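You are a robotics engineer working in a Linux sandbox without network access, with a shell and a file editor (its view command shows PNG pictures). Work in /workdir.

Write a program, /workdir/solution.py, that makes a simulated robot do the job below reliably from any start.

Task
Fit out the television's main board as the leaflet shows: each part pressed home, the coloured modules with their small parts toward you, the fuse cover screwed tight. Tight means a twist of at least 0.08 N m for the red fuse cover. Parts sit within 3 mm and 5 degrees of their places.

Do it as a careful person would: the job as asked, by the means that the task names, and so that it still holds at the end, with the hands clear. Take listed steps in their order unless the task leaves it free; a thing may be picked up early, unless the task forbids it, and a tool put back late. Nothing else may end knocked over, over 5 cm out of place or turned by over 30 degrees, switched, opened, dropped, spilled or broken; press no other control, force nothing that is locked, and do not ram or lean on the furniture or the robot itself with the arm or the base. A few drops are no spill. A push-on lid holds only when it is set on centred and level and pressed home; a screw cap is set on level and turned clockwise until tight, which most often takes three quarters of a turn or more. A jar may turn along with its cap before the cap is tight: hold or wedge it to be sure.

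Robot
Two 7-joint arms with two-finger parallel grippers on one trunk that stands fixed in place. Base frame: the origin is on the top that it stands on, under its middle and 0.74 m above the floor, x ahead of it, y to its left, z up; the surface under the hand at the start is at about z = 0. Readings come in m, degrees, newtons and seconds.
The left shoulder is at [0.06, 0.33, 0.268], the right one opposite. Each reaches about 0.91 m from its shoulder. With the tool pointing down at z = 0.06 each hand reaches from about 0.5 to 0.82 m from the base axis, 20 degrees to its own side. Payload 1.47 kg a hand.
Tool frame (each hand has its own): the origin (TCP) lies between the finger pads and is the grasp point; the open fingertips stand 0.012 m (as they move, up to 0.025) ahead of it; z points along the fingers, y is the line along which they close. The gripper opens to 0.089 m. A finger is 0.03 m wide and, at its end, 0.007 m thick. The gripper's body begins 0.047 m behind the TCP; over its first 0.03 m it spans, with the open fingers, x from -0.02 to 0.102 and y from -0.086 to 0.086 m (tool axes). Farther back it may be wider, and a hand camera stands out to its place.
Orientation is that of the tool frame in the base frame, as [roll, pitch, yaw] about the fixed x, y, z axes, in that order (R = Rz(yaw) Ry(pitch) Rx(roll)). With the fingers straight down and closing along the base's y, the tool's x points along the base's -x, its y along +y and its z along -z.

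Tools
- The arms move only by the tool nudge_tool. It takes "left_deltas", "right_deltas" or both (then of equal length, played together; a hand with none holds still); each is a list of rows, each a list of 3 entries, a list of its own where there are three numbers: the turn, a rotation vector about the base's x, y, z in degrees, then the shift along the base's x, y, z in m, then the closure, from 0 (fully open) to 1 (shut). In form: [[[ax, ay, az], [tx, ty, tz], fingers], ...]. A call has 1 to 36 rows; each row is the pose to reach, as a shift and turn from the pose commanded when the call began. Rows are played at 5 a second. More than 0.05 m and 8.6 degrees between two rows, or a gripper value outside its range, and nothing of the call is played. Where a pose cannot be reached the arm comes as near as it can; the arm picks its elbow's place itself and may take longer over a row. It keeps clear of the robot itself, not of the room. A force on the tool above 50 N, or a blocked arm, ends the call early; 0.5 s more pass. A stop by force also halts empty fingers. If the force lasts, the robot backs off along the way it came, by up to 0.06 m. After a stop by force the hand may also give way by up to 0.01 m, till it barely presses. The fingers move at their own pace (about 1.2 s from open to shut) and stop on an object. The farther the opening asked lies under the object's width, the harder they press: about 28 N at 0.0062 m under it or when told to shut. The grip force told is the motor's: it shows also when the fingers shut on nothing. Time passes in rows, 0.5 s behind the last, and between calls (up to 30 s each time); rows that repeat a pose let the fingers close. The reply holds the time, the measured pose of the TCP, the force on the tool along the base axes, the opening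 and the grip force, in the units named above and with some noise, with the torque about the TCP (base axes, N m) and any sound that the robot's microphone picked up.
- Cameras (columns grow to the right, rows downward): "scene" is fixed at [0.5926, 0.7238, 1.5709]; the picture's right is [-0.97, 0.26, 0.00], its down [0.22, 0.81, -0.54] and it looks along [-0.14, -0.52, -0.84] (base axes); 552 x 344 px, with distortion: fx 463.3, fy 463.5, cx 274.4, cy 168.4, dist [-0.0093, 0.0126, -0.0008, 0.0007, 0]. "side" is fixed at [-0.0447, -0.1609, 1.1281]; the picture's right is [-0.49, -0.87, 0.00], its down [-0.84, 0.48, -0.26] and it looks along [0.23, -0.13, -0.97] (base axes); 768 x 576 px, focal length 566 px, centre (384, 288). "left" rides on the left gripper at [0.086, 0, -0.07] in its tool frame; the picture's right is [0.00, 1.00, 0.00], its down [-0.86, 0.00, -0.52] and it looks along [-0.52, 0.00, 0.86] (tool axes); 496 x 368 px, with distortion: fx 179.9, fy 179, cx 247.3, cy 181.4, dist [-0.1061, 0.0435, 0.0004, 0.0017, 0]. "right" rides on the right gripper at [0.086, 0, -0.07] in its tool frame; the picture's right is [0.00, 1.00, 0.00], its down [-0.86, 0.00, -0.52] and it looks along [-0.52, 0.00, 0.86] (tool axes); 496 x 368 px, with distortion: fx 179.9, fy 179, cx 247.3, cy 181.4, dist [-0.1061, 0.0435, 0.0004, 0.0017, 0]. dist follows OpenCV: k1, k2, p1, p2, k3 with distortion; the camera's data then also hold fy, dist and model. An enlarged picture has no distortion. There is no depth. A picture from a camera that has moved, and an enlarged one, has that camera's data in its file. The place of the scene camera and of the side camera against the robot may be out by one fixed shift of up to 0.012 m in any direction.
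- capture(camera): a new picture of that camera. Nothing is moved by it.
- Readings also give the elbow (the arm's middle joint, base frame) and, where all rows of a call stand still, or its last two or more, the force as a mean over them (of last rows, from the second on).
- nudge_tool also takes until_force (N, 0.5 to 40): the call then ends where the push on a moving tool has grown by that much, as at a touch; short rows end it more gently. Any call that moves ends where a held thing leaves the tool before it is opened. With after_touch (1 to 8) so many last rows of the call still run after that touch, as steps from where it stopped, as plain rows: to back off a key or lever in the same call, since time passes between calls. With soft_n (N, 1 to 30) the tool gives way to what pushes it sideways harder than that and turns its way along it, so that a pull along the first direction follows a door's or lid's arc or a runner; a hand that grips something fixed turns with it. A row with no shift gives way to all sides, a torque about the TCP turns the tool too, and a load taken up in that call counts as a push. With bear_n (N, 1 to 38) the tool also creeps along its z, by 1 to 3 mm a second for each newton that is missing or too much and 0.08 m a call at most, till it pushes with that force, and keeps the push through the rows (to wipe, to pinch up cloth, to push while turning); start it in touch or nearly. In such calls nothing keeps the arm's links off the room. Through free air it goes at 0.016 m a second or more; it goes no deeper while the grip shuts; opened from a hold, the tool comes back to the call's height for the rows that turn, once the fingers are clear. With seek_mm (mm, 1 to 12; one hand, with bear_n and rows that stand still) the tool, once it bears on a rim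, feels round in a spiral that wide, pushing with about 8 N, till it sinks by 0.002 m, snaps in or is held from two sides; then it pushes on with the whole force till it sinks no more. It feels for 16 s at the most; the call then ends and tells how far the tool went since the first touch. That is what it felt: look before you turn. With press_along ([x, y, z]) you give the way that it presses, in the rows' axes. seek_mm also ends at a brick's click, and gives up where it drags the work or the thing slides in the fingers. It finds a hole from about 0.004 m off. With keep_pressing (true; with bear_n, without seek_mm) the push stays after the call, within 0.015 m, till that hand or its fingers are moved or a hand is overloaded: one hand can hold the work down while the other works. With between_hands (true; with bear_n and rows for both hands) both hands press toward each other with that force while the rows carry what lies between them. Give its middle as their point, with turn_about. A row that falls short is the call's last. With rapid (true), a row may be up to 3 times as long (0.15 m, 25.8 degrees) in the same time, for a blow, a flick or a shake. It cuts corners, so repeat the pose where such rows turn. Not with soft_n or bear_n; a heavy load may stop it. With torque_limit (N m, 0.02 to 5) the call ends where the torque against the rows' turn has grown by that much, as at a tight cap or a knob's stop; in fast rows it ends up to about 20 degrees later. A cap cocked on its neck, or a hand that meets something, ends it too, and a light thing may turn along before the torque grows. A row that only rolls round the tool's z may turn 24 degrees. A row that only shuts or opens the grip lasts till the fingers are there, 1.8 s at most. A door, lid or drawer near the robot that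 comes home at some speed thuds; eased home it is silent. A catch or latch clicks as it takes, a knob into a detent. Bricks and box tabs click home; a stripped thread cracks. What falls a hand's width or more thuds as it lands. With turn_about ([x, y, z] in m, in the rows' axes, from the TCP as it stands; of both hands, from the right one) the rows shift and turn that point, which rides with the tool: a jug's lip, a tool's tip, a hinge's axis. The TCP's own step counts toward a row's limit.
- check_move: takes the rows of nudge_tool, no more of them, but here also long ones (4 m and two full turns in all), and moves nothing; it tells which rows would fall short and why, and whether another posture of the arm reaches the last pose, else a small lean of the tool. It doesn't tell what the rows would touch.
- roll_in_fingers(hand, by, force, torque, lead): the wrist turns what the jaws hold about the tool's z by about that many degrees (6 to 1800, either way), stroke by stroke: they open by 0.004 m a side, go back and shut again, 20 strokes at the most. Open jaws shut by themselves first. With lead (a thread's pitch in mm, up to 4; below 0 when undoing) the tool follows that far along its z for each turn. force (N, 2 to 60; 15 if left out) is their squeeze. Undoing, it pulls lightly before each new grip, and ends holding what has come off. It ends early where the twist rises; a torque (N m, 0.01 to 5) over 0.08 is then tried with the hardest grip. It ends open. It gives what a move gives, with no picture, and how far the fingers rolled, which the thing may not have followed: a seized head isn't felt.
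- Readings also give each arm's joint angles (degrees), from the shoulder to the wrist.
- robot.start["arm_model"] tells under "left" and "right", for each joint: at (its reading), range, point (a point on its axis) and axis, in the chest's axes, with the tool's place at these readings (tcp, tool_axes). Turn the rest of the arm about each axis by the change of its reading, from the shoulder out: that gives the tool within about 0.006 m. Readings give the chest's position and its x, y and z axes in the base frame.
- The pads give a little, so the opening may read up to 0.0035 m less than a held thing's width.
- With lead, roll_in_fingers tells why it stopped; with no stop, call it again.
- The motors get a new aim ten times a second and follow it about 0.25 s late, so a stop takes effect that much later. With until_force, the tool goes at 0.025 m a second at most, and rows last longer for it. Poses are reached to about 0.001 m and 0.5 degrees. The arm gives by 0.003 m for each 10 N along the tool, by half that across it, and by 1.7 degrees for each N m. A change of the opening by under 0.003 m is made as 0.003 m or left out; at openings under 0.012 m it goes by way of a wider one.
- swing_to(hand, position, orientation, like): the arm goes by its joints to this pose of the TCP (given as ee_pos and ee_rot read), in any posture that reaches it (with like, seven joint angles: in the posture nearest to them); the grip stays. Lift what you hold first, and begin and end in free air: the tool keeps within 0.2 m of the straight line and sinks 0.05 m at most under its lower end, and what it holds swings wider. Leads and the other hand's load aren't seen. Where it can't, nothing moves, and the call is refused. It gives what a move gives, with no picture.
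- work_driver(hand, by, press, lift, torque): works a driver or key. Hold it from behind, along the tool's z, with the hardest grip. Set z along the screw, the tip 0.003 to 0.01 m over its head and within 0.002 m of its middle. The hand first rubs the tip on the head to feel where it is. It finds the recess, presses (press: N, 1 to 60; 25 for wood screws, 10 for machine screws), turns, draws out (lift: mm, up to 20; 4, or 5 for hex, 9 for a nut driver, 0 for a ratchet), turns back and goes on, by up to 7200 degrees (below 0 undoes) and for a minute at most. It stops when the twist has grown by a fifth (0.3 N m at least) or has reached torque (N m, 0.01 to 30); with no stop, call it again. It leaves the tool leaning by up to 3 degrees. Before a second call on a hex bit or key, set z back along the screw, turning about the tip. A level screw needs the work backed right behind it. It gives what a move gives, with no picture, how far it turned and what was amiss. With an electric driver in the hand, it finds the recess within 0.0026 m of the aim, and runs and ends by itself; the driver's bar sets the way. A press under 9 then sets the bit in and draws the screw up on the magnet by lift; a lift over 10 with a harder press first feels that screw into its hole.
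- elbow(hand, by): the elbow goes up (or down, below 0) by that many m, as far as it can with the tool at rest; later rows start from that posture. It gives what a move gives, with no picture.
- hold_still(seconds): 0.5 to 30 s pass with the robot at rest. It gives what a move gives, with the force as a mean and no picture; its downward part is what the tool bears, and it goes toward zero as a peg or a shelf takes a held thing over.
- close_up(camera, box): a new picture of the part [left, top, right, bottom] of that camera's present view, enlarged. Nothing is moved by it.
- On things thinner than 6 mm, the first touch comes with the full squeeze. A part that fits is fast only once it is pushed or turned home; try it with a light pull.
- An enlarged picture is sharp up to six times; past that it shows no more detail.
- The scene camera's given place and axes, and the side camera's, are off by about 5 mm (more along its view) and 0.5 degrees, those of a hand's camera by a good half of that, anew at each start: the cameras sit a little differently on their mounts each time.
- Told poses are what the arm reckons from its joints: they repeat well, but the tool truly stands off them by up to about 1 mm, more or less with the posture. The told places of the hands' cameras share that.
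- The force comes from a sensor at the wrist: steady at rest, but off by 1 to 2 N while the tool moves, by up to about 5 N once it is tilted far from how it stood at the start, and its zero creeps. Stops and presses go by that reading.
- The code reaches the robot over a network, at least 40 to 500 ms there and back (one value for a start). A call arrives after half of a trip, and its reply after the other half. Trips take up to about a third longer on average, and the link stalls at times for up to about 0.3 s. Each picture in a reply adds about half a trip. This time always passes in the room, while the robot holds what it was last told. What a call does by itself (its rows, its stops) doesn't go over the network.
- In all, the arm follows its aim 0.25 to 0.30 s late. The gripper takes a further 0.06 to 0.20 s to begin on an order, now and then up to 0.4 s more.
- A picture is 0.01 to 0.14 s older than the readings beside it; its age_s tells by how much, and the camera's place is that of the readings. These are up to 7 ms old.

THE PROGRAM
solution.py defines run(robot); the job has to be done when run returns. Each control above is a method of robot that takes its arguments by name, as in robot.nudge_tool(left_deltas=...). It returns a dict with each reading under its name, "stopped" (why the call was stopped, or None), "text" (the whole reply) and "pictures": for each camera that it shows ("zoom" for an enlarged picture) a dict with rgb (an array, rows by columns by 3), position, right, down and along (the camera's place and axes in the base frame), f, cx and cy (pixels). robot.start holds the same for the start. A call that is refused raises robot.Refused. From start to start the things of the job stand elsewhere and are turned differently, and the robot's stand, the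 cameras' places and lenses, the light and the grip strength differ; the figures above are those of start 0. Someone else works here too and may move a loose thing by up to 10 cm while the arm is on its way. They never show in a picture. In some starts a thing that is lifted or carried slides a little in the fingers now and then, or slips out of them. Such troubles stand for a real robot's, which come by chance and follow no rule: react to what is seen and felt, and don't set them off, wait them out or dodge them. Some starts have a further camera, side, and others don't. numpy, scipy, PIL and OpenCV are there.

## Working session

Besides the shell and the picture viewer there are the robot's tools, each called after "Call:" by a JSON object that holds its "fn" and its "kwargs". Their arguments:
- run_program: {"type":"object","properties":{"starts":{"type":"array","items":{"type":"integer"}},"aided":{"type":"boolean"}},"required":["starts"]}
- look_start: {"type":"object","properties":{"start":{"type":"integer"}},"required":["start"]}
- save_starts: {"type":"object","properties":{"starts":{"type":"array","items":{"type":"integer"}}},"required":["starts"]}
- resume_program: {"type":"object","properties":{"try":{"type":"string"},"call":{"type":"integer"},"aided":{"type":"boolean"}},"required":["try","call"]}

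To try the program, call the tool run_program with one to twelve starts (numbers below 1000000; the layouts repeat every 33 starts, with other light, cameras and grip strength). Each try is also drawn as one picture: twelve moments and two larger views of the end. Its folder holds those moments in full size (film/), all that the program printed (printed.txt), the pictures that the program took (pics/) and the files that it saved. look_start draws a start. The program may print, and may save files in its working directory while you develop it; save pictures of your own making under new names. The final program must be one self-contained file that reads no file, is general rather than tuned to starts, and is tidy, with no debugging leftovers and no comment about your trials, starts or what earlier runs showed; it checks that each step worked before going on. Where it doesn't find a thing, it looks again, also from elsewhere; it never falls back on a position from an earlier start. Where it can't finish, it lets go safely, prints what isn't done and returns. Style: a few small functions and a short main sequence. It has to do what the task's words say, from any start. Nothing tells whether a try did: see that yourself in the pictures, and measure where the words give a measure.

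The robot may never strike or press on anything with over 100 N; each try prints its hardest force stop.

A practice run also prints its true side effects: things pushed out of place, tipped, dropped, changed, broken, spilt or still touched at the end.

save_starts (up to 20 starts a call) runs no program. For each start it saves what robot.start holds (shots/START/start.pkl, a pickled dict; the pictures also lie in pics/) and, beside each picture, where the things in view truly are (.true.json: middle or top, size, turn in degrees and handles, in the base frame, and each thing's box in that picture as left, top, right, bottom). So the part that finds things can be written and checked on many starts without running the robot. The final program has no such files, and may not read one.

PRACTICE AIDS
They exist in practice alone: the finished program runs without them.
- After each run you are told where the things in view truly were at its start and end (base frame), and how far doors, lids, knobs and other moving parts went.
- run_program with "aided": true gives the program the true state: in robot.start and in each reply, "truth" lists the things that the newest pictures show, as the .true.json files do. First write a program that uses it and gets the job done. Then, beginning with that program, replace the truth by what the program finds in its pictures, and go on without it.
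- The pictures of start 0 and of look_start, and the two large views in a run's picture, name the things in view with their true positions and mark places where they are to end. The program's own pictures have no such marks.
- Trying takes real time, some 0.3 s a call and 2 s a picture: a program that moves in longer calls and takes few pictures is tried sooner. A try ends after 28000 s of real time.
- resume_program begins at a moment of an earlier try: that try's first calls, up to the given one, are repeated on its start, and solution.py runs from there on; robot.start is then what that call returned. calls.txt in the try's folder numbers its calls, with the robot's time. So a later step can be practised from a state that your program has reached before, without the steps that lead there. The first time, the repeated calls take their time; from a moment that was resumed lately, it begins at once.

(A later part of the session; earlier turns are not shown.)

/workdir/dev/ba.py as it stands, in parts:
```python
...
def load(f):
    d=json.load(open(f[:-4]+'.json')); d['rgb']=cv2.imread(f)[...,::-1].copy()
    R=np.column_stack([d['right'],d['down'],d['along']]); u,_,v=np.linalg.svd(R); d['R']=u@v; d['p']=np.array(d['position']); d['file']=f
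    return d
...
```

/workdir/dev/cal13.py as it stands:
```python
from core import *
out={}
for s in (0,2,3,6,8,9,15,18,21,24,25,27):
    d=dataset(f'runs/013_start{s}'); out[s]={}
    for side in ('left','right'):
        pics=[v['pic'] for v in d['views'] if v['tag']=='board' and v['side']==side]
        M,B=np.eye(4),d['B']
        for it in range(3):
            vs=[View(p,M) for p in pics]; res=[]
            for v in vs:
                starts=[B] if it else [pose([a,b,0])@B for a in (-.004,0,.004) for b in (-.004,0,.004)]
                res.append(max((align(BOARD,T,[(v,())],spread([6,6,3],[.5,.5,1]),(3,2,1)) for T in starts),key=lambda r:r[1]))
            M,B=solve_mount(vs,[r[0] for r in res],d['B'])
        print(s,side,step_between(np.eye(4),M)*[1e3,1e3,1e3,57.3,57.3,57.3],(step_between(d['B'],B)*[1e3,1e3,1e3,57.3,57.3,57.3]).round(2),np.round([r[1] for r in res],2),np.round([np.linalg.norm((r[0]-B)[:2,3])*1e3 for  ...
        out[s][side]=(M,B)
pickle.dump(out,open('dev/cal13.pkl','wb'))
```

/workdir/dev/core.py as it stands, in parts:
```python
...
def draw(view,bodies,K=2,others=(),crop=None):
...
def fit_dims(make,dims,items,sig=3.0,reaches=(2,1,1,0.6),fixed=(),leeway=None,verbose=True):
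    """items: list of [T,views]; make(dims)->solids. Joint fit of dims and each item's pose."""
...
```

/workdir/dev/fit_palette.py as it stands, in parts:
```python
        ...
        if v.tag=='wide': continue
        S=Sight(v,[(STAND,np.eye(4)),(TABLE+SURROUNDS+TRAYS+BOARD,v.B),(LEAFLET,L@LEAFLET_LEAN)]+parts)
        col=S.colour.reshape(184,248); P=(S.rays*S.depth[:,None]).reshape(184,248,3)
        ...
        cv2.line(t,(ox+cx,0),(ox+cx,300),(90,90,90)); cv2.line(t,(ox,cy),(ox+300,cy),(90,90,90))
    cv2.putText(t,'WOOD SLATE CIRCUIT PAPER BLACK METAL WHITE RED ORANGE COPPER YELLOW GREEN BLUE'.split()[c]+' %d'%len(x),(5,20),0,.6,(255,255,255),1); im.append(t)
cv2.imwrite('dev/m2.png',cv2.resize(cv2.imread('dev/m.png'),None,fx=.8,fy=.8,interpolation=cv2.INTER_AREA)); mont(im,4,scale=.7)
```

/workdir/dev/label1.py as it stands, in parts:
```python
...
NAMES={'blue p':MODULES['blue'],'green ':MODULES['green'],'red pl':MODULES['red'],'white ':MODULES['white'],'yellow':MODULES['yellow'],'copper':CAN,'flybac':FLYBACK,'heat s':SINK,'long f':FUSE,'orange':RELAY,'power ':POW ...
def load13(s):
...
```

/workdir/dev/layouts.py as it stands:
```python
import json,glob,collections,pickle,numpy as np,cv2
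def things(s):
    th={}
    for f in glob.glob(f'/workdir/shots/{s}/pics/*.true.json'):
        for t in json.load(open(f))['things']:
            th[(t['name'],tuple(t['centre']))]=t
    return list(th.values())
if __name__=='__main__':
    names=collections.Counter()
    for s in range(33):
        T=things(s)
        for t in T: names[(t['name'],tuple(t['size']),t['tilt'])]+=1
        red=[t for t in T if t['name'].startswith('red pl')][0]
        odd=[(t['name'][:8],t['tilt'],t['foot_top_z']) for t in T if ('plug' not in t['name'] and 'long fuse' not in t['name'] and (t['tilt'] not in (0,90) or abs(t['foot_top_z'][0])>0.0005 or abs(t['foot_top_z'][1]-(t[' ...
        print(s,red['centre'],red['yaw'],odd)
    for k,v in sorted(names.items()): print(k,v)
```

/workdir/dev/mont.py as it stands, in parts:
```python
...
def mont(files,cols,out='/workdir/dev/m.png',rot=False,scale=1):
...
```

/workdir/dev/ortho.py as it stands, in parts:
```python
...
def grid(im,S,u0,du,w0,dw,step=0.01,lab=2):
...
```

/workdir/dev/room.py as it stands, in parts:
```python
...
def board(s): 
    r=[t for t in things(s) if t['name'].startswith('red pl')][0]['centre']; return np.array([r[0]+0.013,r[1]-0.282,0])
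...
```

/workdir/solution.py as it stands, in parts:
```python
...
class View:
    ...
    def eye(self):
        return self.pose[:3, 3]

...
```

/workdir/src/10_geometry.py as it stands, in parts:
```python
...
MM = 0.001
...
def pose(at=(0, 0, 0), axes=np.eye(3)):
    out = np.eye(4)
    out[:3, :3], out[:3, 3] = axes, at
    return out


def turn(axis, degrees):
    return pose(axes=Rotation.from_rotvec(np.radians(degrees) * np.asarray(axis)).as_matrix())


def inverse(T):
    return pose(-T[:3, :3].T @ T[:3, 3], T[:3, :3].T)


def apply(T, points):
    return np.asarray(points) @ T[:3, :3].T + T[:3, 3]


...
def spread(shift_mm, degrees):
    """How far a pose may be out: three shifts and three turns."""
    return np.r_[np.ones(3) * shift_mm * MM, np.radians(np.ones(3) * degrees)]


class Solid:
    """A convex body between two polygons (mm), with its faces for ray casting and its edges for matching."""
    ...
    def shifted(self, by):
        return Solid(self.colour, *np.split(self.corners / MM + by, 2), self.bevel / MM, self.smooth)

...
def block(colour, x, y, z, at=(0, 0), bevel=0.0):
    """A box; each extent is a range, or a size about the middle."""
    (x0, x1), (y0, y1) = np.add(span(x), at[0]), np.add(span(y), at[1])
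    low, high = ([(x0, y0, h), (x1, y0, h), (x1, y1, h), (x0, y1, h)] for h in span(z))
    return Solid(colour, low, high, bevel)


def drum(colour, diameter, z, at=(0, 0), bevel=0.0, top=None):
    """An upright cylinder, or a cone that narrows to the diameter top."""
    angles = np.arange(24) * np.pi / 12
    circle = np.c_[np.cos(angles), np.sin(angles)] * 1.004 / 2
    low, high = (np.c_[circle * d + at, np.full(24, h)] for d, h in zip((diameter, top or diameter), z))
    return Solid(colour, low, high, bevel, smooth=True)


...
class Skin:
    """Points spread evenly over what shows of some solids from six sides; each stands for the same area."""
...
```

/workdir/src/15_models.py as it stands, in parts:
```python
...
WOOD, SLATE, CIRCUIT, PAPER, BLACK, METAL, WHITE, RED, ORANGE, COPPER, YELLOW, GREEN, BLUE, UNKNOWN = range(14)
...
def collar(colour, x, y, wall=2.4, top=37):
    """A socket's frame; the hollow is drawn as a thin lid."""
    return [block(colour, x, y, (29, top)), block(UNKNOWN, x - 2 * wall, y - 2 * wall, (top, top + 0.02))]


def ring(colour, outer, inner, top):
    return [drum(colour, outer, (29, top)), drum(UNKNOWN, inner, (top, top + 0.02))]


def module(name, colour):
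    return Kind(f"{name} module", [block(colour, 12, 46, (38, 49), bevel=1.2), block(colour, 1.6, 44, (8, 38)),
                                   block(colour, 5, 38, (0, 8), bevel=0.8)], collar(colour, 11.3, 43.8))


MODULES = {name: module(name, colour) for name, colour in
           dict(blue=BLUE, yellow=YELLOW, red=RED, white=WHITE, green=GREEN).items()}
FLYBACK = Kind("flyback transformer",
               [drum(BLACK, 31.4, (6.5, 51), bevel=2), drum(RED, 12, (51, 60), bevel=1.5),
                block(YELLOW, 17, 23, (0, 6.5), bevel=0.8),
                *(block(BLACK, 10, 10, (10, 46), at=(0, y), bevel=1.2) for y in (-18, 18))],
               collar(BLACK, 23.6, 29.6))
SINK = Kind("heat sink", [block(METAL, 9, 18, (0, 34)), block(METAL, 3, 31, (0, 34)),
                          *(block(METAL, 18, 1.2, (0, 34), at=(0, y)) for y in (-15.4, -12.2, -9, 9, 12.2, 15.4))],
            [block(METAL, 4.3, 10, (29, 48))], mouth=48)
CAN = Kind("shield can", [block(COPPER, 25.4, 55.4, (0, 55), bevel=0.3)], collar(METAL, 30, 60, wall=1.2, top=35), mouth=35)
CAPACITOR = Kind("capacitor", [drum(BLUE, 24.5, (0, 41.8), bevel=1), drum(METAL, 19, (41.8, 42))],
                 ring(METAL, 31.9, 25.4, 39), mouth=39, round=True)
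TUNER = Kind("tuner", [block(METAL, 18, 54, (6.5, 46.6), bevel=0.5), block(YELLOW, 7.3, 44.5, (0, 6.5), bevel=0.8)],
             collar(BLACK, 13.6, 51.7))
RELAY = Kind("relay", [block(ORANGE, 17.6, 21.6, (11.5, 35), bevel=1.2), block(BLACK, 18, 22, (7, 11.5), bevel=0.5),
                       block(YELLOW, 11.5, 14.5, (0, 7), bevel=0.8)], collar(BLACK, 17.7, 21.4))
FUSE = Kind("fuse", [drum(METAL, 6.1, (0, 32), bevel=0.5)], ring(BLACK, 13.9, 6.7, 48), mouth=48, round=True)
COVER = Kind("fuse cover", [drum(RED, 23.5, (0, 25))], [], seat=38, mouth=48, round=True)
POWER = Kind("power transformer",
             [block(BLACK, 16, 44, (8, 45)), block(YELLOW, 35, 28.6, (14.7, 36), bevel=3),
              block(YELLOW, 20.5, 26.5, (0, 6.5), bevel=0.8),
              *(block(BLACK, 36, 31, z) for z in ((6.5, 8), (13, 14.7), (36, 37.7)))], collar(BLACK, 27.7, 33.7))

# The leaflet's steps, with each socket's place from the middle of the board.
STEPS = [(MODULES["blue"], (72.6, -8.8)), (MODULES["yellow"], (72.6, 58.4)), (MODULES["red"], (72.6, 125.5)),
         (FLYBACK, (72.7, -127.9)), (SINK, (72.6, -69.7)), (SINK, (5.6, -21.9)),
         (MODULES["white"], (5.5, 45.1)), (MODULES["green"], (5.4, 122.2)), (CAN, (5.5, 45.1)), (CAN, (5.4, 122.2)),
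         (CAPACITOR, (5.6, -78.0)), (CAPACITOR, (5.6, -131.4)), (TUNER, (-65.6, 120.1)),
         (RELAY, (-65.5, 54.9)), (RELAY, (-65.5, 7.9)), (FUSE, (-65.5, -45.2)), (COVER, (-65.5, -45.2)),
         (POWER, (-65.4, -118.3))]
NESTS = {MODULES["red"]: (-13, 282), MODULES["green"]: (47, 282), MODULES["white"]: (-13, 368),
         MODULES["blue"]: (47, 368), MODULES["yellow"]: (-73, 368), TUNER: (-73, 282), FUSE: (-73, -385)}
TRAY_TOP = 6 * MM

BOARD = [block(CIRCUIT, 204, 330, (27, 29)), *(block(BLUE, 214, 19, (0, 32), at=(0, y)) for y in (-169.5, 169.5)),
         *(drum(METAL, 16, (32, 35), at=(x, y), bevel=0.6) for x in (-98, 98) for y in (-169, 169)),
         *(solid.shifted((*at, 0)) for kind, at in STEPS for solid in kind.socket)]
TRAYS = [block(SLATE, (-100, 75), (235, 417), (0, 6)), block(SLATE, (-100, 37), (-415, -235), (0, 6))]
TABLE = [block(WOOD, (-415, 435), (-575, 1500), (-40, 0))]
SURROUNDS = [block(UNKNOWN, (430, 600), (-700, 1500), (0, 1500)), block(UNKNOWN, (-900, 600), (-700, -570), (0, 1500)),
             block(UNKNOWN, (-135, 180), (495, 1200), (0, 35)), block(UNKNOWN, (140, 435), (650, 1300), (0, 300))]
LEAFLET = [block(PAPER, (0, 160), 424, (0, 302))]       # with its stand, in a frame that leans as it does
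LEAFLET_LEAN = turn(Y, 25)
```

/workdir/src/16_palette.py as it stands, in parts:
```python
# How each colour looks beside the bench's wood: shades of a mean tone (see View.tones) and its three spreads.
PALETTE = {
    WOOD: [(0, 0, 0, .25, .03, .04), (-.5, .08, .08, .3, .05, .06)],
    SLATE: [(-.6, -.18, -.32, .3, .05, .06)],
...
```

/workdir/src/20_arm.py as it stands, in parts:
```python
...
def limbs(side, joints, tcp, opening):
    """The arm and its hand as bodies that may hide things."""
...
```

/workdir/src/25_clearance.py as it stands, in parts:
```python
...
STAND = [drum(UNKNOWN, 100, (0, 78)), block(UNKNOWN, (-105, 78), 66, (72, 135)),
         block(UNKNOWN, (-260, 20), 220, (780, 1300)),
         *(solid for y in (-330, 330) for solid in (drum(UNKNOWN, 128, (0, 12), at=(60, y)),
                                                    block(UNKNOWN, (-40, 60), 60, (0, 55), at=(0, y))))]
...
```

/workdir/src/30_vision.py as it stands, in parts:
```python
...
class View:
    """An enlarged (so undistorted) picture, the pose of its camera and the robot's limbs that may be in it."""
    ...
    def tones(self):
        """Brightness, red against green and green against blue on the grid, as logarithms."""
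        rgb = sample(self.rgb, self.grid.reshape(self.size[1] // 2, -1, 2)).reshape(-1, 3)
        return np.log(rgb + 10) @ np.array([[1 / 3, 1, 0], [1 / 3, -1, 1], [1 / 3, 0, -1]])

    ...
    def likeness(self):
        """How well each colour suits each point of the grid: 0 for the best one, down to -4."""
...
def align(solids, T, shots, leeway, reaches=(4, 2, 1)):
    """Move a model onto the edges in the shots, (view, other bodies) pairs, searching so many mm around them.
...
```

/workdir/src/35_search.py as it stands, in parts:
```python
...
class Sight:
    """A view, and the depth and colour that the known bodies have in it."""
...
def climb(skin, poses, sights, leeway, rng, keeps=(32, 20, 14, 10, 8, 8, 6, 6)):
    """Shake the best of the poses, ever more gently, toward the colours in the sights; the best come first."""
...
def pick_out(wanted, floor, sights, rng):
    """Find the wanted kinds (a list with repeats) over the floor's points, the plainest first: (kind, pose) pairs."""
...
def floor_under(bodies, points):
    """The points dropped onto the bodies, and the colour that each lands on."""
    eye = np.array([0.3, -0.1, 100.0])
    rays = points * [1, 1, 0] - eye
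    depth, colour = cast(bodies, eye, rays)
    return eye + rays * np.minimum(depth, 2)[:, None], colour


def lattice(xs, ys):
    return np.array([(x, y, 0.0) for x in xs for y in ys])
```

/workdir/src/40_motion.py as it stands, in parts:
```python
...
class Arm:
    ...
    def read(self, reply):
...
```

View /workdir/dev/m.png

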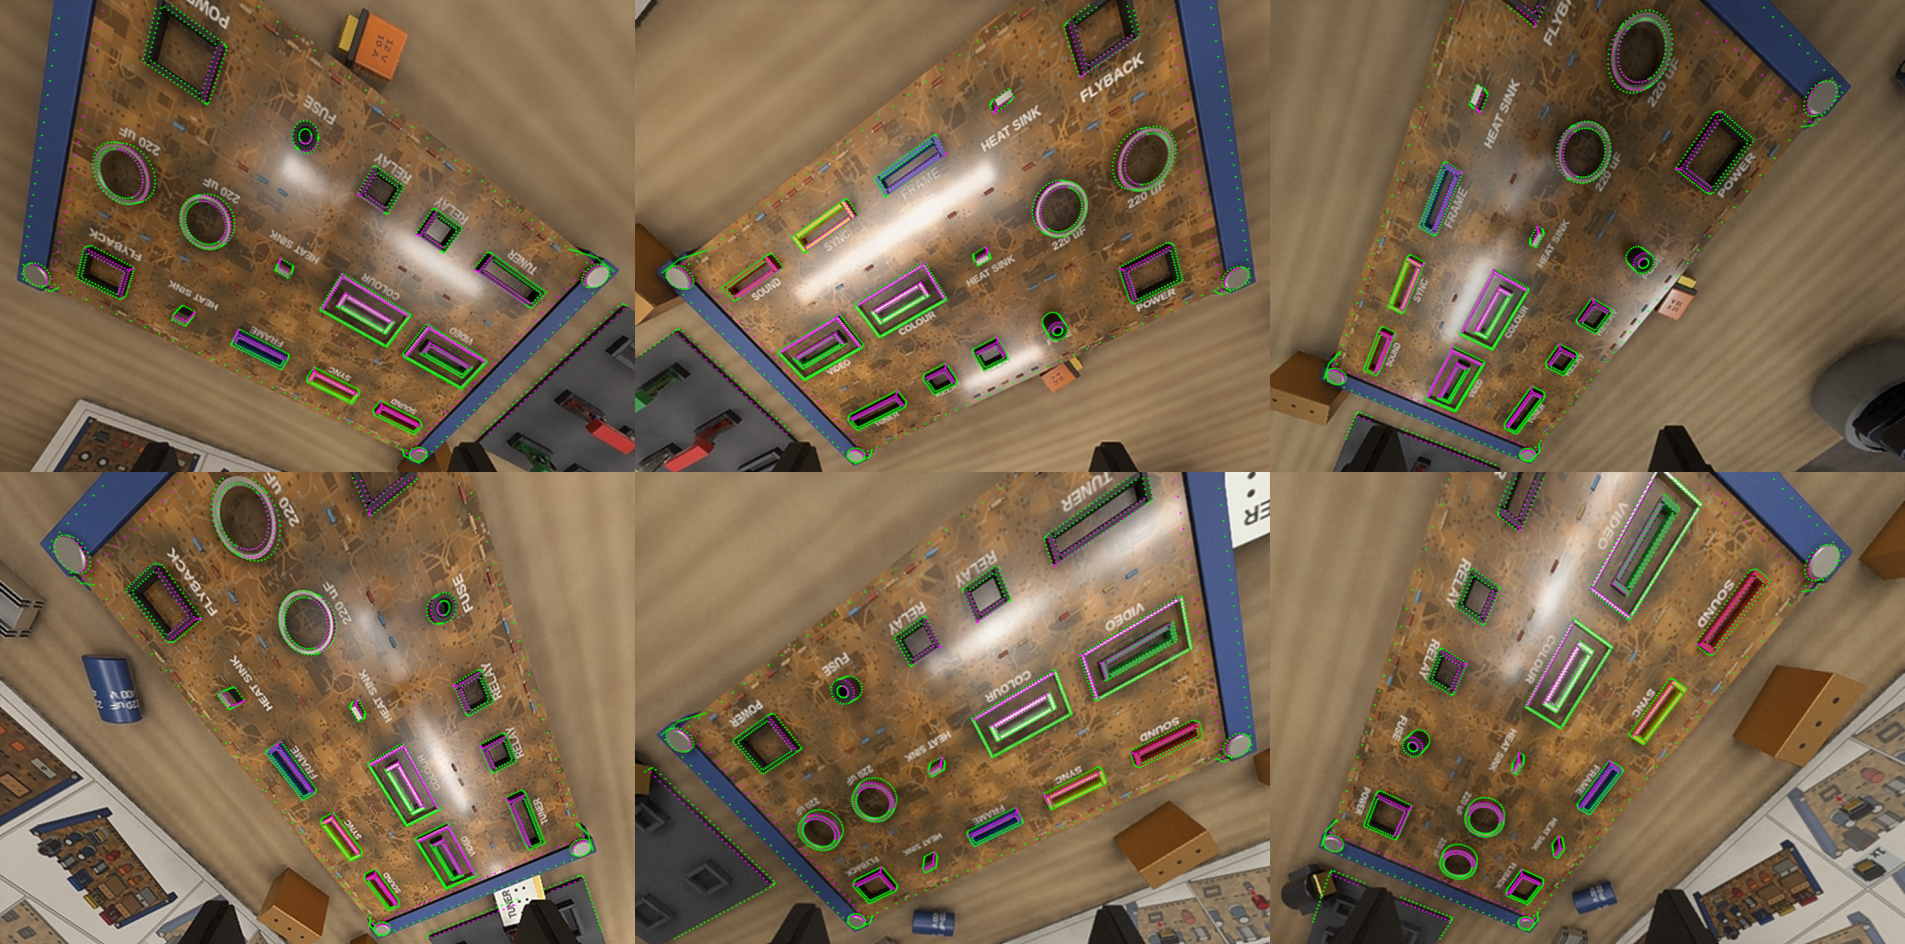

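```bash
cd /workdir && cat > dev/fit_board2.py <<'E'
from label1 import *
views=[]; sv=[]
for s in C:
    B,V,T=load13(s)
    for v in V:
        if v.tag=='board':
            A,sup=align(BOARD[7:],v.B,[(v,())],spread([2,2,2],[.4,.4,.4]),(1.5,1))
            v.pose=inverse(A)@v.pose; v.limbs=[(a,inverse(A)@b) for a,b in v.limbs[:2]]; views.append(v)
pickle.dump(views,open('/tmp/bv.pkl','wb'))
views=views[::2]; tight=spread(.001,.001)
def frame(d): return [block(0,d['px'],340,(27,d['pz'])),block(0,d['rx'],(d['y0'],d['y1']),(0,d['rz']),bevel=.8),block(0,d['rx'],(-d['y1'],-d['y0']),(0,d['rz']),bevel=.8),
   *(drum(0,d['sd'],(d['rz'],d['sz']),at=(a*d['sx'],b*d['sy']),bevel=.6) for a in (-1,1) for b in (-1,1))]
d=fit_dims(frame,dict(px=204,pz=29,rx=214,y0=166,y1=184,rz=34,sd=16,sz=37,sx=98,sy=172),[[np.eye(4),views]],reaches=(3,3,2,1,1),leeway=tight)
def tray(d): return [block(0,(d['x0'],d['x1']),(d['y0'],d['y1']),(0,6))]
for v in views: v.others=[(frame(d),np.eye(4))]
fit_dims(tray,dict(x0=-100,x1=75,y0=235,y1=417),[[np.eye(4),views]],reaches=(3,2,1),leeway=tight)
fit_dims(tray,dict(x0=-100,x1=37,y0=-415,y1=-235),[[np.eye(4),views]],reaches=(3,2,1),leeway=tight)
for v in views: v.others=()
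def col(d): return [block(0,d['ox'],d['oy'],(29,d['h']),at=(d['u'],d['v'])),block(0,d['ix'],d['iy'],(d['h'],d['h']+.02),at=(d['u'],d['v']))]
def rng_(d): return [drum(0,d['ox'],(29,d['h']),at=(d['u'],d['v'])),drum(0,d['ix'],(d['h'],d['h']+.02),at=(d['u'],d['v']))]
def tab(d): return col({**d,'ix':1,'iy':1})[:1]
for k,at in STEPS:
    if not k.socket: continue
    o,i=k.socket[0],k.socket[-1]; d=dict(u=at[0],v=at[1],ox=o.half[0]*2e3,oy=o.half[1]*2e3,ix=i.half[0]*2e3,iy=i.half[1]*2e3,h=o.corners[:,2].max()*1e3)
    print(k.name,end=' '); fit_dims(rng_ if k.round else tab if k is SINK else col,d,[[np.eye(4),views]],reaches=(1.5,1,.6),leeway=tight)
E
export OMP_NUM_THREADS=1 OPENBLAS_NUM_THREADS=1; time python3 dev/fit_board2.py
```

```text
support 0.50 px=192.92 pz=42.79 rx=218.88 y0=164.84 y1=181.35 rz=33.42 sd=14.95 sz=35.33 sx=98.17 sy=169.75
support 0.61 x0=-99.62? x1=75.29 y0=236.95 y1=418.47?
support 0.74 x0=-99.48 x1=36.11 y0=-416.27? y1=-237.84
blue module support 0.76 u=72.62 v=-8.98 ox=11.88 oy=44.31 ix=6.36 iy=39.25 h=37.34
yellow module support 0.82 u=72.65 v=58.26 ox=11.58 oy=44.34 ix=6.17 iy=38.79 h=37.03
red module support 0.68 u=72.45 v=125.04 ox=11.65 oy=43.31 ix=6.08 iy=38.75 h=37.09
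flyback transformer support 0.70 u=72.88 v=-128.27 ox=23.58 oy=29.60 ix=19.61 iy=25.21 h=36.74
heat sink support 0.56 u=72.53 v=-69.93 ox=4.45 oy=10.10 ix=4.30? iy=10.00? h=49.05
heat sink support 0.61 u=5.61 v=-22.10 ox=4.28 oy=10.44 ix=4.30? iy=10.00? h=48.56
white module support 0.74 u=5.48 v=45.29 ox=11.81 oy=44.04 ix=5.46 iy=38.43 h=37.12
green module support 0.83 u=5.34 v=122.15 ox=11.66 oy=43.89 ix=6.06 iy=38.73 h=37.40
shield can support 0.74 u=5.65 v=45.33 ox=29.75 oy=60.98 ix=26.71 iy=56.86 h=33.87
shield can support 0.72 u=5.44 v=122.15 ox=30.46 oy=61.16 ix=26.78 iy=56.72 h=34.38
capacitor support 0.78 u=5.67 v=-78.11 ox=32.05 oy=32.03? ix=26.01 iy=25.50? h=39.04
capacitor support 0.70 u=5.73 v=-130.17 ox=32.01 oy=32.03? ix=25.66 iy=25.50? h=39.20
tuner support 0.66 u=-65.58 v=120.35 ox=13.37 oy=51.83 ix=9.94 iy=50.89 h=35.31
relay support 0.70 u=-65.63 v=54.86 ox=17.51 oy=21.44 ix=17.34 iy=18.46 h=35.65
relay support 0.60 u=-65.54 v=7.91 ox=17.65 oy=21.60 ix=14.33 iy=17.59 h=35.92
fuse support 0.78 u=-65.52 v=-45.06 ox=13.47 oy=13.96? ix=7.18 iy=6.73? h=48.51
power transformer support 0.66 u=-65.50 v=-118.24 ox=27.83 oy=33.38 ix=22.88 iy=28.95 h=37.41
real	0m27.478s
user	0m25.510s
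sys	0m1.943s
```

```bash
cd /workdir && cat > dev/t8.py <<'E'
from core import *
views=pickle.load(open('/tmp/bv.pkl','rb'))
R=[]
for i in range(12):
    vs=views[8*i:8*i+8]
    R.append([(align(k.socket,pose([at[0]*MM,at[1]*MM,0]),[(v,()) for v in vs],spread([3,3,.01],.01),(2,1,.6))[0][:2,3]*1e3) for k,at in STEPS if k.socket])
R=np.array(R); print(np.c_[R.mean(0),R.std(0)])
def rect(v,O,U,W,size,S):
    K=np.array([[v.f,0,v.centre[0]],[0,v.f,v.centre[1]],[0,0,1]])
    H=K@v.pose[:3,:3].T@np.column_stack([np.array(U)/S,np.array(W)/S,np.array(O)-v.eye])
    return cv2.warpPerspective(v.rgb[...,::-1].astype(np.uint8),H,size,flags=cv2.WARP_INVERSE_MAP|cv2.INTER_CUBIC)
from ortho import grid
def med(z,u0,v0,size,S):
    st=np.array([rect(v,[u0,v0,z],[0,-1,0],[-1,0,0],size,S) for v in views]); n=(st.max(-1)==0).sum(0); st.sort(0); idx=np.minimum(n+(len(st)-n)//2,len(st)-1)
    return grid(np.take_along_axis(st,idx[None,...,None].repeat(3,-1),0)[0],S,v0,-1,u0,-1)
mont([med(z,.12,v0,(400,300),8000) for v0 in (.195,-.145) for z in (.029,.032,.034,.036)],4)
E
python3 dev/t8.py
```

```text
[[  72.72   -8.95    0.02    0.07]
 [  72.68   58.28    0.02    0.05]
 [  72.47  125.29    0.04    0.07]
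 [  72.73 -128.09    0.02    0.03]
 [  72.68  -70.05    0.05    0.07]
 [   5.57  -22.04    0.05    0.06]
 [   5.43   45.27    0.04    0.03]
 [   5.41  122.22    0.04    0.06]
 [   5.58   45.19    0.08    0.15]
 [   5.46  122.16    0.04    0.19]
 [   5.62  -78.12    0.04    0.02]
 [   5.71 -130.18    0.02    0.03]
 [ -65.65  120.06    0.02    0.03]
 [ -65.66   54.95    0.05    0.05]
 [ -65.57    7.89    0.02    0.06]
 [ -65.65  -45.2     0.03    0.03]
 [ -65.48 -118.32    0.03    0.03]]
```

View /workdir/dev/m.png

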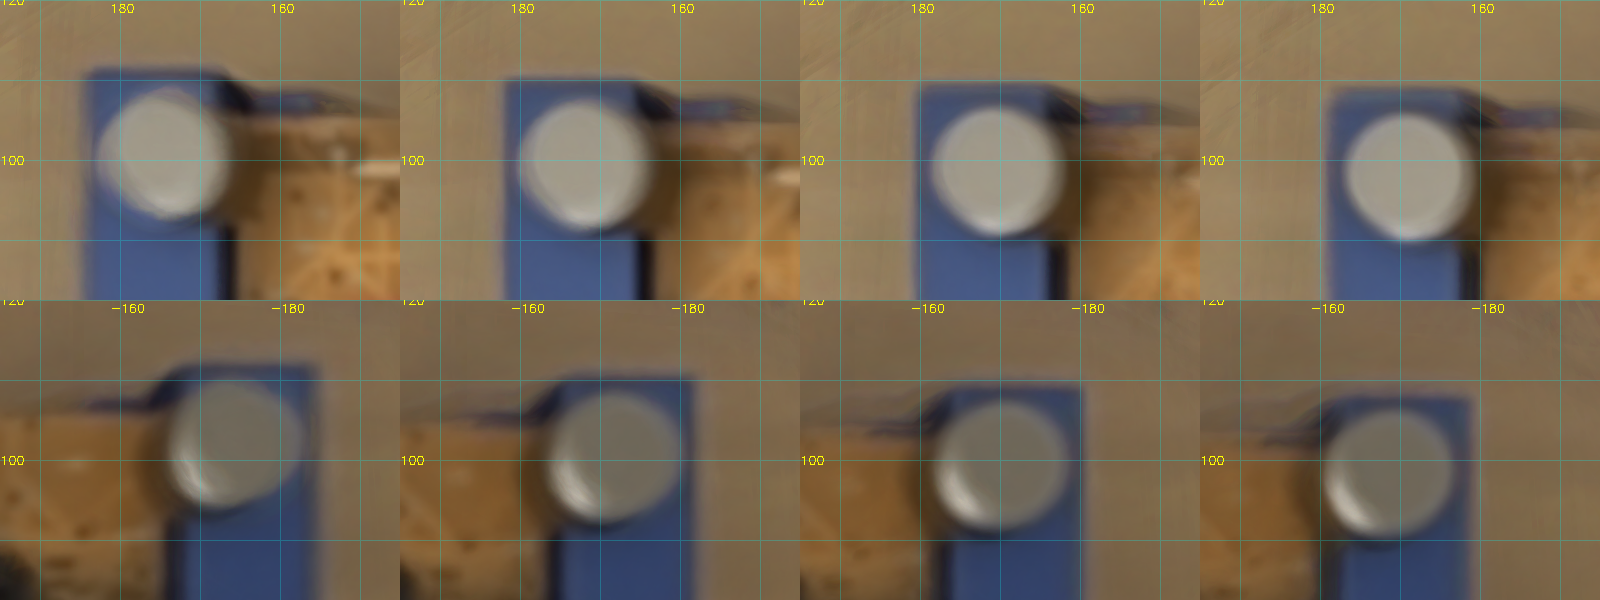

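```bash
cd /workdir && cat > dev/t9.py <<'E'
from label1 import *
from ortho import grid
views=[]
for s in C:
    B,V,T=load13(s)
    for v in V:
        if v.tag in('survey','wide'): v.pose=inverse(v.B)@v.pose; views.append(v)
def rect(v,O,U,W,size,S):
    K=np.array([[v.f,0,v.centre[0]],[0,v.f,v.centre[1]],[0,0,1]])
    H=K@v.pose[:3,:3].T@np.column_stack([np.array(U)/S,np.array(W)/S,np.array(O)-v.eye])
    return cv2.warpPerspective(v.rgb[...,::-1].astype(np.uint8),H,size,flags=cv2.WARP_INVERSE_MAP|cv2.INTER_CUBIC)
def med(views,z,u0,v0,size,S,g=1,**k):
    st=np.array([rect(v,[u0,v0,z],[0,-1,0],[-1,0,0],size,S) for v in views]); n=(st.max(-1)==0).sum(0); st.sort(0); idx=np.minimum(n+(len(st)-n)//2,len(st)-1)
    return grid(cv2.convertScaleAbs(np.take_along_axis(st,idx[None,...,None].repeat(3,-1),0)[0],alpha=g),S,v0,-1,u0,-1,**k)
sv=[v for v in views if v.tag=='survey']
mont([med(sv,.0135,.09,-.22,(700,700),3400,2.2),med([v for v in views if v.side=='left'],.005,.45,.95,(700,700),900,step=.05)],2)
E
python3 dev/t9.py
```

```text
(no output)
```

View /workdir/dev/m.png

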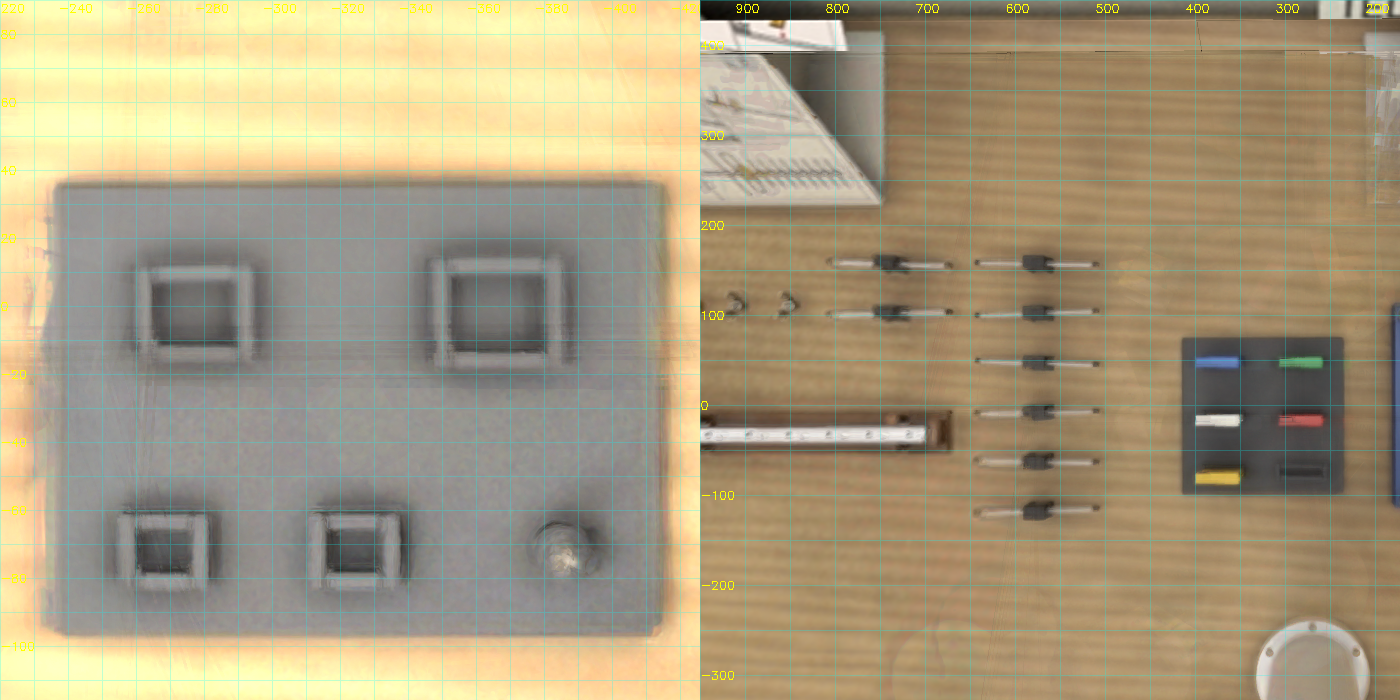

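```bash
cd /workdir && python3 - <<'E'
p='src/15_models.py'; s=open(p).read()
a=s.index('# The leaflet\'s steps')
s=s[:a]+'''# The leaflet's steps, with each socket's place from the middle of the board.
STEPS = [(MODULES["blue"], (72.6, -8.9)), (MODULES["yellow"], (72.6, 58.3)), (MODULES["red"], (72.6, 125.4)),
         (FLYBACK, (72.6, -128.1)), (SINK, (72.6, -70.0)), (SINK, (5.5, -22.0)),
         (MODULES["white"], (5.5, 45.2)), (MODULES["green"], (5.5, 122.2)), (CAN, (5.5, 45.2)), (CAN, (5.5, 122.2)),
         (CAPACITOR, (5.5, -78.1)), (CAPACITOR, (5.5, -130.2)), (TUNER, (-65.6, 120.1)),
         (RELAY, (-65.6, 54.9)), (RELAY, (-65.6, 7.9)), (FUSE, (-65.6, -45.2)), (COVER, (-65.6, -45.2)),
         (POWER, (-65.6, -118.3))]

FRAME = [block(CIRCUIT, 211, 331, (27, 29)),
         *(block(BLUE, 221, 16.5, (0, 32), at=(0, y), bevel=0.8) for y in (-173.7, 173.7)),
         *(block(BLUE, 221, 16, (0, 27), at=(0, y)) for y in (-158, 158)),
         *(drum(METAL, 16, (32, 36.5), at=(x, y), bevel=0.6) for x in (-98.3, 98.3) for y in (-169.3, 169.3))]
SOCKETS = [solid.shifted((*at, 0)) for kind, at in STEPS for solid in kind.socket]
BOARD = FRAME + SOCKETS
TRAYS = [block(SLATE, (-99.5, 75.3), (237, 418), (0, 6)), block(SLATE, (-99.5, 36), (-416, -238), (0, 6))]
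NESTS = [*(block(SLATE, 13, 47, (6, 13.5), at) for at in ((-13, 282), (47, 282), (-13, 368), (47, 368), (-73, 368))),
         *(block(SLATE, 22, 26, (6, 13.5), at=(-72.5, y)) for y in (-268, -325)),
         block(SLATE, 16, 55, (6, 13.5), at=(-73, 282)), block(SLATE, 28, 33, (6, 13.5), at=(-2, -277)),
         block(SLATE, 32, 37, (6, 13.5), at=(-2, -366.5)), drum(SLATE, 16, (6, 18.5), at=(-73, -385))]
TABLE = [block(WOOD, (-415, 435), (-575, 1500), (-40, 0))]
SURROUNDS = [block(UNKNOWN, (430, 600), (-700, 1500), (0, 1500)), block(UNKNOWN, (-900, 600), (-700, -570), (0, 1500)),
             block(UNKNOWN, (-130, 170), (505, 1200), (0, 25)), block(UNKNOWN, (140, 435), (650, 1300), (0, 300))]
# The leaflet on its stand, in a frame that leans back as it does.
LEAFLET = [Solid(PAPER, *([(0, y, 0), (172, y, 80), (0, y, 302)] for y in (212, -212)))]
LEAFLET_LEAN = turn(Y, 25)
'''
s=s.replace("collar(METAL, 30, 60, wall=1.2, top=35), mouth=35","collar(METAL, 30.4, 60.6, wall=1.9, top=34.2), mouth=34")
s=s.replace("collar(colour, 11.3, 43.8)","collar(colour, 11.6, 44, wall=2.7)").replace("ring(METAL, 31.9, 25.4, 39)","ring(METAL, 32, 25.8, 39)").replace("4.3, 10, (29, 48))], mouth=48","4.3, 10.2, (29, 48.8))], mouth=49")
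open(p,'w').write(s)
E
sed -i 's/TABLE+SURROUNDS+TRAYS+BOARD/TABLE+SURROUNDS+TRAYS+NESTS+BOARD/' dev/label1.py dev/label2.py dev/fit_palette.py
sed -i 's/align(BOARD,/align(BOARD,/; s/for it in range(3)/for it in range(3)/' dev/cal13.py
cat > dev/label2.py <<'E'
from label1 import *
INV=[k for k,_ in STEPS]
LS=Skin(LEAFLET,600)
def leaflet(B,S,rng):
    P=np.array([B@pose([u,v,0])@LEAFLET_LEAN for u in np.arange(.1,.34,.02) for v in np.arange(-.2,.21,.02)])
    P,sc=climb(LS,P,S,spread([8,8,0],[0,0,3]),rng,keeps=(8,6,4,4,3,3,2,2))
    A,sup=align(LEAFLET,P[0],[(x.view,x.bodies[-1:]) for x in S],spread([20,20,.1],[.01,.01,4]),(16,8,4,2))
    print('L',(inverse(B)@A)[:2,3]*1e3,(A-P[0])[:2,3]*1e3,round(sup,2),end=' ')
    return A@inverse(LEAFLET_LEAN)
if __name__=='__main__':
    rng=np.random.default_rng(0); out={}; ims=[]
    for s in C:
        B,V,T=load13(s); fix=[(STAND,np.eye(4)),(TABLE+SURROUNDS+TRAYS+NESTS+BOARD,B)]
        if 'boot' in sys.argv:
            for v in V: v.likeness[PAPER]=-2
        t0=time.time(); L=leaflet(B,[Sight(v,fix) for v in V if v.tag in('wide','bench')],rng); fix.append((LEAFLET,L@LEAFLET_LEAN))
        S=[Sight(v,fix) for v in V if v.tag=='survey']
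        F,col=floor_under([fix[0],(TABLE+SURROUNDS+TRAYS+FRAME,B),fix[2]],apply(B,lattice(np.arange(-.41,.43,.006),np.arange(-.57,.62,.006)))); F=F[(col==WOOD)|(col==SLATE)]
        t1=time.time(); found=pick_out(INV,F,S,rng); line=''; used=set()
        for t in T:
            k=NAMES[t['name'][:6]]; ds=[(np.linalg.norm(apply(P,k.middle)-t['centre'])*1e3,i) for i,(kk,P) in enumerate(found) if kk is k]
            d,i=min(ds,default=(999,-1)); tilt=np.degrees(np.arccos(np.clip(found[i][1][2,2],-1,1)))
            if d<15: used.add(i)
            if d>6 or abs(tilt-t['tilt'])>30 and k is not CAN: line+=' %s %.0fmm %.0f/%d'%(t['name'][:6],d,tilt,t['tilt'])
        print(s,len(found),'%.1f'%(time.time()-t1),line,'| extra',[k.name for i,(k,P) in enumerate(found) if i not in used])
        out[s]=(L,[(k.name,P) for k,P in found])
        ims.append(draw([v for v in V if v.tag=='bench'][0],[(k.solids,P) for k,P in found]+[fix[-1]],K=1))
    pickle.dump(out,open('dev/found13.pkl','wb')); mont(ims,4,scale=1)
E
cat > dev/em.py <<'E'
import pickle,numpy as np
D=pickle.load(open('/workdir/dev/tones.pkl','rb')); rng=np.random.default_rng(1)
N='WOOD SLATE CIRCUIT PAPER BLACK METAL WHITE RED ORANGE COPPER YELLOW GREEN BLUE'.split()
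K=dict(WOOD=2,SLATE=1,CIRCUIT=4,PAPER=3,BLACK=2,METAL=2,WHITE=2,RED=2,ORANGE=2,COPPER=3,YELLOW=2,GREEN=1,BLUE=2)
FLOOR=np.array([.15,.025,.03])
def fit(x,k):
    best=None
    for rep in range(5):
        mu=x[rng.choice(len(x),k)]; sd=np.tile(x.std(0),(k,1)); w=np.ones(k)/k
        for it in range(60):
            d=(((x[:,None]-mu)/sd)**2).sum(2); p=w*(1+d/7)**-5/sd.prod(1); tot=p.sum(1)+.15; r=p/tot[:,None]; u=r*10/(7+d)
            mu=u.T@x/u.sum(0)[:,None]; sd=np.sqrt(np.einsum('nk,nkj->kj',u,(x[:,None]-mu)**2)/r.sum(0)[:,None]+(FLOOR*.6)**2); sd=np.maximum(sd,FLOOR); w=r.sum(0)/r.sum()
        ll=np.log(tot).mean()
        if best is None or ll>best[0]: best=(ll,mu,sd,w)
    return best
out="# How each colour looks beside the bench's wood: shades of a mean tone (see View.tones) and its three spreads.\nPALETTE = {\n"
for c,n in enumerate(N):
    x=D[c]; x=x[rng.permutation(len(x))[:12000]]
    if n=='WOOD': x=x[(x[:,2]>-.09)]
    if n in('YELLOW','ORANGE'): x=x[x[:,2]>.05]
    if n=='RED': x=x[x[:,1]>.15]
    if n=='BLUE': x=x[x[:,1]<-.15]
    if n=='GREEN': x=x[x[:,1]<-.2]
    if n=='COPPER': x=x[x[:,2]>-.12]
    ll,mu,sd,w=fit(x,K[n]); print(n,len(x),round(ll,2),w.round(2))
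    rows=['('+', '.join('%.2f'%v for v in np.r_[m,s])+')' for m,s in sorted(zip(mu.tolist(),sd.tolist()))]
    out+=f'    {n}: ['+(',\n'+' '*(7+len(n))).join(', '.join(rows[i:i+2]) for i in range(0,len(rows),2))+'],\n'
open('/workdir/src/16_palette.py','w').write((out+'}\n').replace('-0.00','0.00')); print(out)
E
export OMP_NUM_THREADS=1 OPENBLAS_NUM_THREADS=1; (python3 dev/cal13.py | cut -c1-100 | head -8) & python3 dev/label2.py boot | cut -c1-60; wait; python3 dev/label1.py >/dev/null; python3 dev/fit_palette.py; python3 dev/em.py;  python3 dev/label2.py
```

```text
L [171.48  18.21] [2.27 3.16] 0.17 0 17 3.9  long f 697mm 90
L [256.89 -14.88] [-4.95 -0.87] 0.33 2 16 4.2  long f 999mm 
L [154.68 -59.49] [ 1.57 -3.05] 0.47 3 18 2.7  white  368mm 
L [275.53  25.26] [ 3.45 -9.3 ] 0.31 6 18 3.2  long f 584mm 
L [268.16 -42.9 ] [1.74 2.98] 0.36 8 18 2.7  yellow 6mm 180/
L [188.49  52.91] [0.92 1.4 ] 0.5 9 15 2.8  long f 999mm 90/
L [279.57  -2.65] [  2.09 -12.48] 0.31 15 16 2.8  long f 565
L [262.22 -12.48] [ -0.13 -12.55] 0.33 18 17 3.4  long f 612
L [257.37 -36.69] [-3.47  3.55] 0.36 21 17 3.3  white  425mm
L [270.01 -63.16] [ 0.84 -3.16] 0.32 24 17 3.8  long f 375mm
L [273.57  67.98] [5.23 3.02] 0.37 25 17 2.8  long f 624mm 9
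L [225.69  -0.38] [2.27 1.58] 0.53 27 17 3.5  long f 151mm 9
0 left [-0.44  4.47  2.66  0.03  0.09 -0.35] [ 0.44  1.28 -0.69  0.06 -0.02 -0.04] [0.65 0.65 0.64 0
0 right [-3.57  1.14 -2.23  0.13 -0.19  0.21] [ 0.03  0.54  0.09  0.03 -0.02 -0.32] [0.65 0.62 0.65 
2 left [-1.02  3.04 -1.96 -0.29 -0.25 -0.11] [-0.12  1.31 -0.04  0.01 -0.04  0.19] [0.72 0.67 0.7  0
2 right [ 2.32 -3.89  1.18 -0.15 -0.33 -0.19] [-0.1   0.73  0.04  0.02 -0.03  0.03] [0.73 0.68 0.71 
3 left [ 3.41  1.67 -1.43 -0.09 -0.11 -0.03] [-1.84  0.54 -1.72  0.01 -0.01 -0.13] [0.61 0.61 0.63 0
3 right [ 1.2   1.42 -3.26 -0.4  -0.08 -0.08] [-0.2  -0.01 -0.05 -0.   -0.03 -0.17] [0.7  0.65 0.72 
6 left [ 4.63  0.86 -0.31  0.14  0.15  0.07] [-0.5   1.27 -0.01  0.03 -0.04 -0.05] [0.7  0.68 0.7  0
6 right [ 0.25 -0.37 -6.35 -0.   -0.01 -0.02] [-0.67  0.76 -0.04  0.02 -0.02  0.09] [0.73 0.66 0.7  
WOOD 11614 7.96 [0.85 0.15]
SLATE 12000 7.67 [1.]
CIRCUIT 12000 5.4 [0.33 0.28 0.2  0.18]
PAPER 12000 5.61 [0.34 0.56 0.1 ]
BLACK 12000 5.38 [0.72 0.28]
METAL 12000 6.72 [0.54 0.46]
WHITE 1238 7.47 [0.83 0.17]
RED 8043 3.96 [0.64 0.36]
ORANGE 6061 5.03 [0.75 0.25]
COPPER 11987 5.36 [0.49 0.07 0.43]
YELLOW 6835 4.6 [0.26 0.74]
GREEN 2985 3.42 [1.]
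BLUE 11528 5.91 [0.58 0.42]
# How each colour looks beside the bench's wood: shades of a mean tone (see View.tones) and its three spreads.
PALETTE = {
    WOOD: [(-0.18, 0.02, 0.02, 0.21, 0.03, 0.03), (0.07, 0.00, 0.01, 0.18, 0.03, 0.03)],
    SLATE: [(-0.44, -0.15, -0.27, 0.23, 0.03, 0.03)],
    CIRCUIT: [(-0.18, 0.14, 0.23, 0.20, 0.03, 0.05), (-0.11, 0.09, 0.11, 0.22, 0.03, 0.05),
              (0.14, 0.02, -0.04, 0.19, 0.03, 0.05), (0.48, -0.08, -0.18, 0.20, 0.04, 0.04)],
    PAPER: [(-0.46, 0.10, 0.05, 0.21, 0.04, 0.06), (-0.03, -0.02, -0.06, 0.22, 0.03, 0.05),
            (0.33, -0.12, -0.20, 0.29, 0.03, 0.03)],
    BLACK: [(-1.17, 0.00, -0.08, 0.31, 0.06, 0.09), (-0.70, -0.12, -0.24, 0.34, 0.03, 0.04)],
    METAL: [(0.09, -0.12, -0.18, 0.23, 0.03, 0.04), (0.49, -0.15, -0.23, 0.24, 0.03, 0.04)],
    WHITE: [(-0.34, -0.11, -0.17, 0.31, 0.03, 0.04), (0.69, -0.15, -0.23, 0.15, 0.03, 0.03)],
    RED: [(-0.86, 0.78, -0.04, 0.25, 0.15, 0.08), (-0.20, 0.72, -0.19, 0.24, 0.15, 0.04)],
    ORANGE: [(-0.33, 0.42, 0.48, 0.29, 0.03, 0.08), (-0.11, 0.33, 0.24, 0.27, 0.04, 0.08)],
    COPPER: [(-0.62, 0.27, 0.47, 0.16, 0.03, 0.08), (-0.04, 0.13, 0.24, 0.25, 0.04, 0.04),
             (0.56, -0.04, 0.09, 0.16, 0.07, 0.06)],
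    YELLOW: [(-0.52, 0.10, 0.70, 0.25, 0.05, 0.27), (0.18, 0.02, 0.52, 0.20, 0.03, 0.12)],
    GREEN: [(-0.10, -0.64, 0.14, 0.34, 0.14, 0.09)],
    BLUE: [(-0.33, -0.36, -0.66, 0.23, 0.03, 0.03), (-0.14, -0.29, -0.58, 0.28, 0.03, 0.04)],

L [224.34  -0.59] [5.41 3.58] 0.61 0 18 4.0  long f 478mm 90/0 white  153mm 90/0 | extra ['heat sink', 'fuse cover', 'white module', 'fuse']
L [158.02   8.74] [-0.36  6.21] 0.28 2 17 4.2  long f 614mm 90/0 yellow 8mm 180/0 white  168mm 90/0 tuner  514mm 90/90 orange 11mm 0/90 | extra ['white module', 'fuse cover', 'tuner', 'fuse']
L [153.62 -56.43] [3.34 3.24] 0.52 3 17 2.8  white  999mm 90/0 smooth 7mm 90/90 | extra ['fuse cover', 'fuse']
L [221.59  29.46] [3.71 5.6 ] 0.62 6 17 3.2  long f 999mm 90/0 red pl 5mm 180/0 yellow 9mm 180/0 white  141mm 90/0 orange 296mm 90/90 | extra ['heat sink', 'fuse cover', 'relay', 'white module']
L [156.69 -39.1 ] [1.14 2.15] 0.2 8 17 2.5  yellow 8mm 180/0 white  440mm 90/0 orange 11mm 0/90 heat s 460mm 90/90 | extra ['heat sink', 'fuse cover', 'white module']
L [187.62  52.17] [-3.15  3.89] 0.53 9 17 3.0  long f 230mm 90/0 red pl 7mm 180/0 yellow 7mm 180/0 blue p 9mm 180/0 white  97mm 90/0 tuner  999mm 90/90 orange 122mm 0/90 orange 9mm 0/90 | extra ['white module', 'heat sink', 'fuse cover', 'relay', 'fuse']
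L [224.29  -1.36] [5.76 0.89] 0.55 15 16 2.8  long f 500mm 90/0 yellow 7mm 180/0 white  104mm 180/0 tuner  999mm 90/0 orange 268mm 90/90 smooth 10mm 180/90 | extra ['heat sink', 'fuse cover', 'white module', 'fuse']
L [142.02  -6.04] [ 2.97 10.35] 0.19 18 18 3.4  long f 613mm 90/0 yellow 6mm 180/0 white  682mm 90/0 | extra ['white module', 'heat sink', 'fuse cover', 'fuse']
L [155.22 -14.96] [3.53 0.96] 0.19 21 16 3.3  white  436mm 90/0 orange 277mm 90/90 heat s 359mm 90/90 heat s 778mm 90/90 | extra ['fuse cover', 'heat sink', 'heat sink', 'white module']
L [216.8  -56.52] [6.54 9.47] 0.54 24 17 3.8  long f 769mm 90/0 yellow 8mm 180/0 white  999mm 90/0 | extra ['fuse cover', 'heat sink', 'fuse']
L [152.87  74.38] [2.34 2.81] 0.23 25 18 2.7  long f 769mm 90/0 yellow 10mm 180/0 white  608mm 90/0 smooth 13mm 180/90 | extra ['white module', 'fuse cover', 'heat sink', 'fuse']
L [223.94  -0.17] [ 2.49 -0.2 ] 0.51 27 15 3.7  long f 999mm 90/0 yellow 999mm 90/0 white  157mm 90/0 orange 205mm 0/90 orange 9mm 0/90 | extra ['heat sink', 'fuse cover', 'white module']
```

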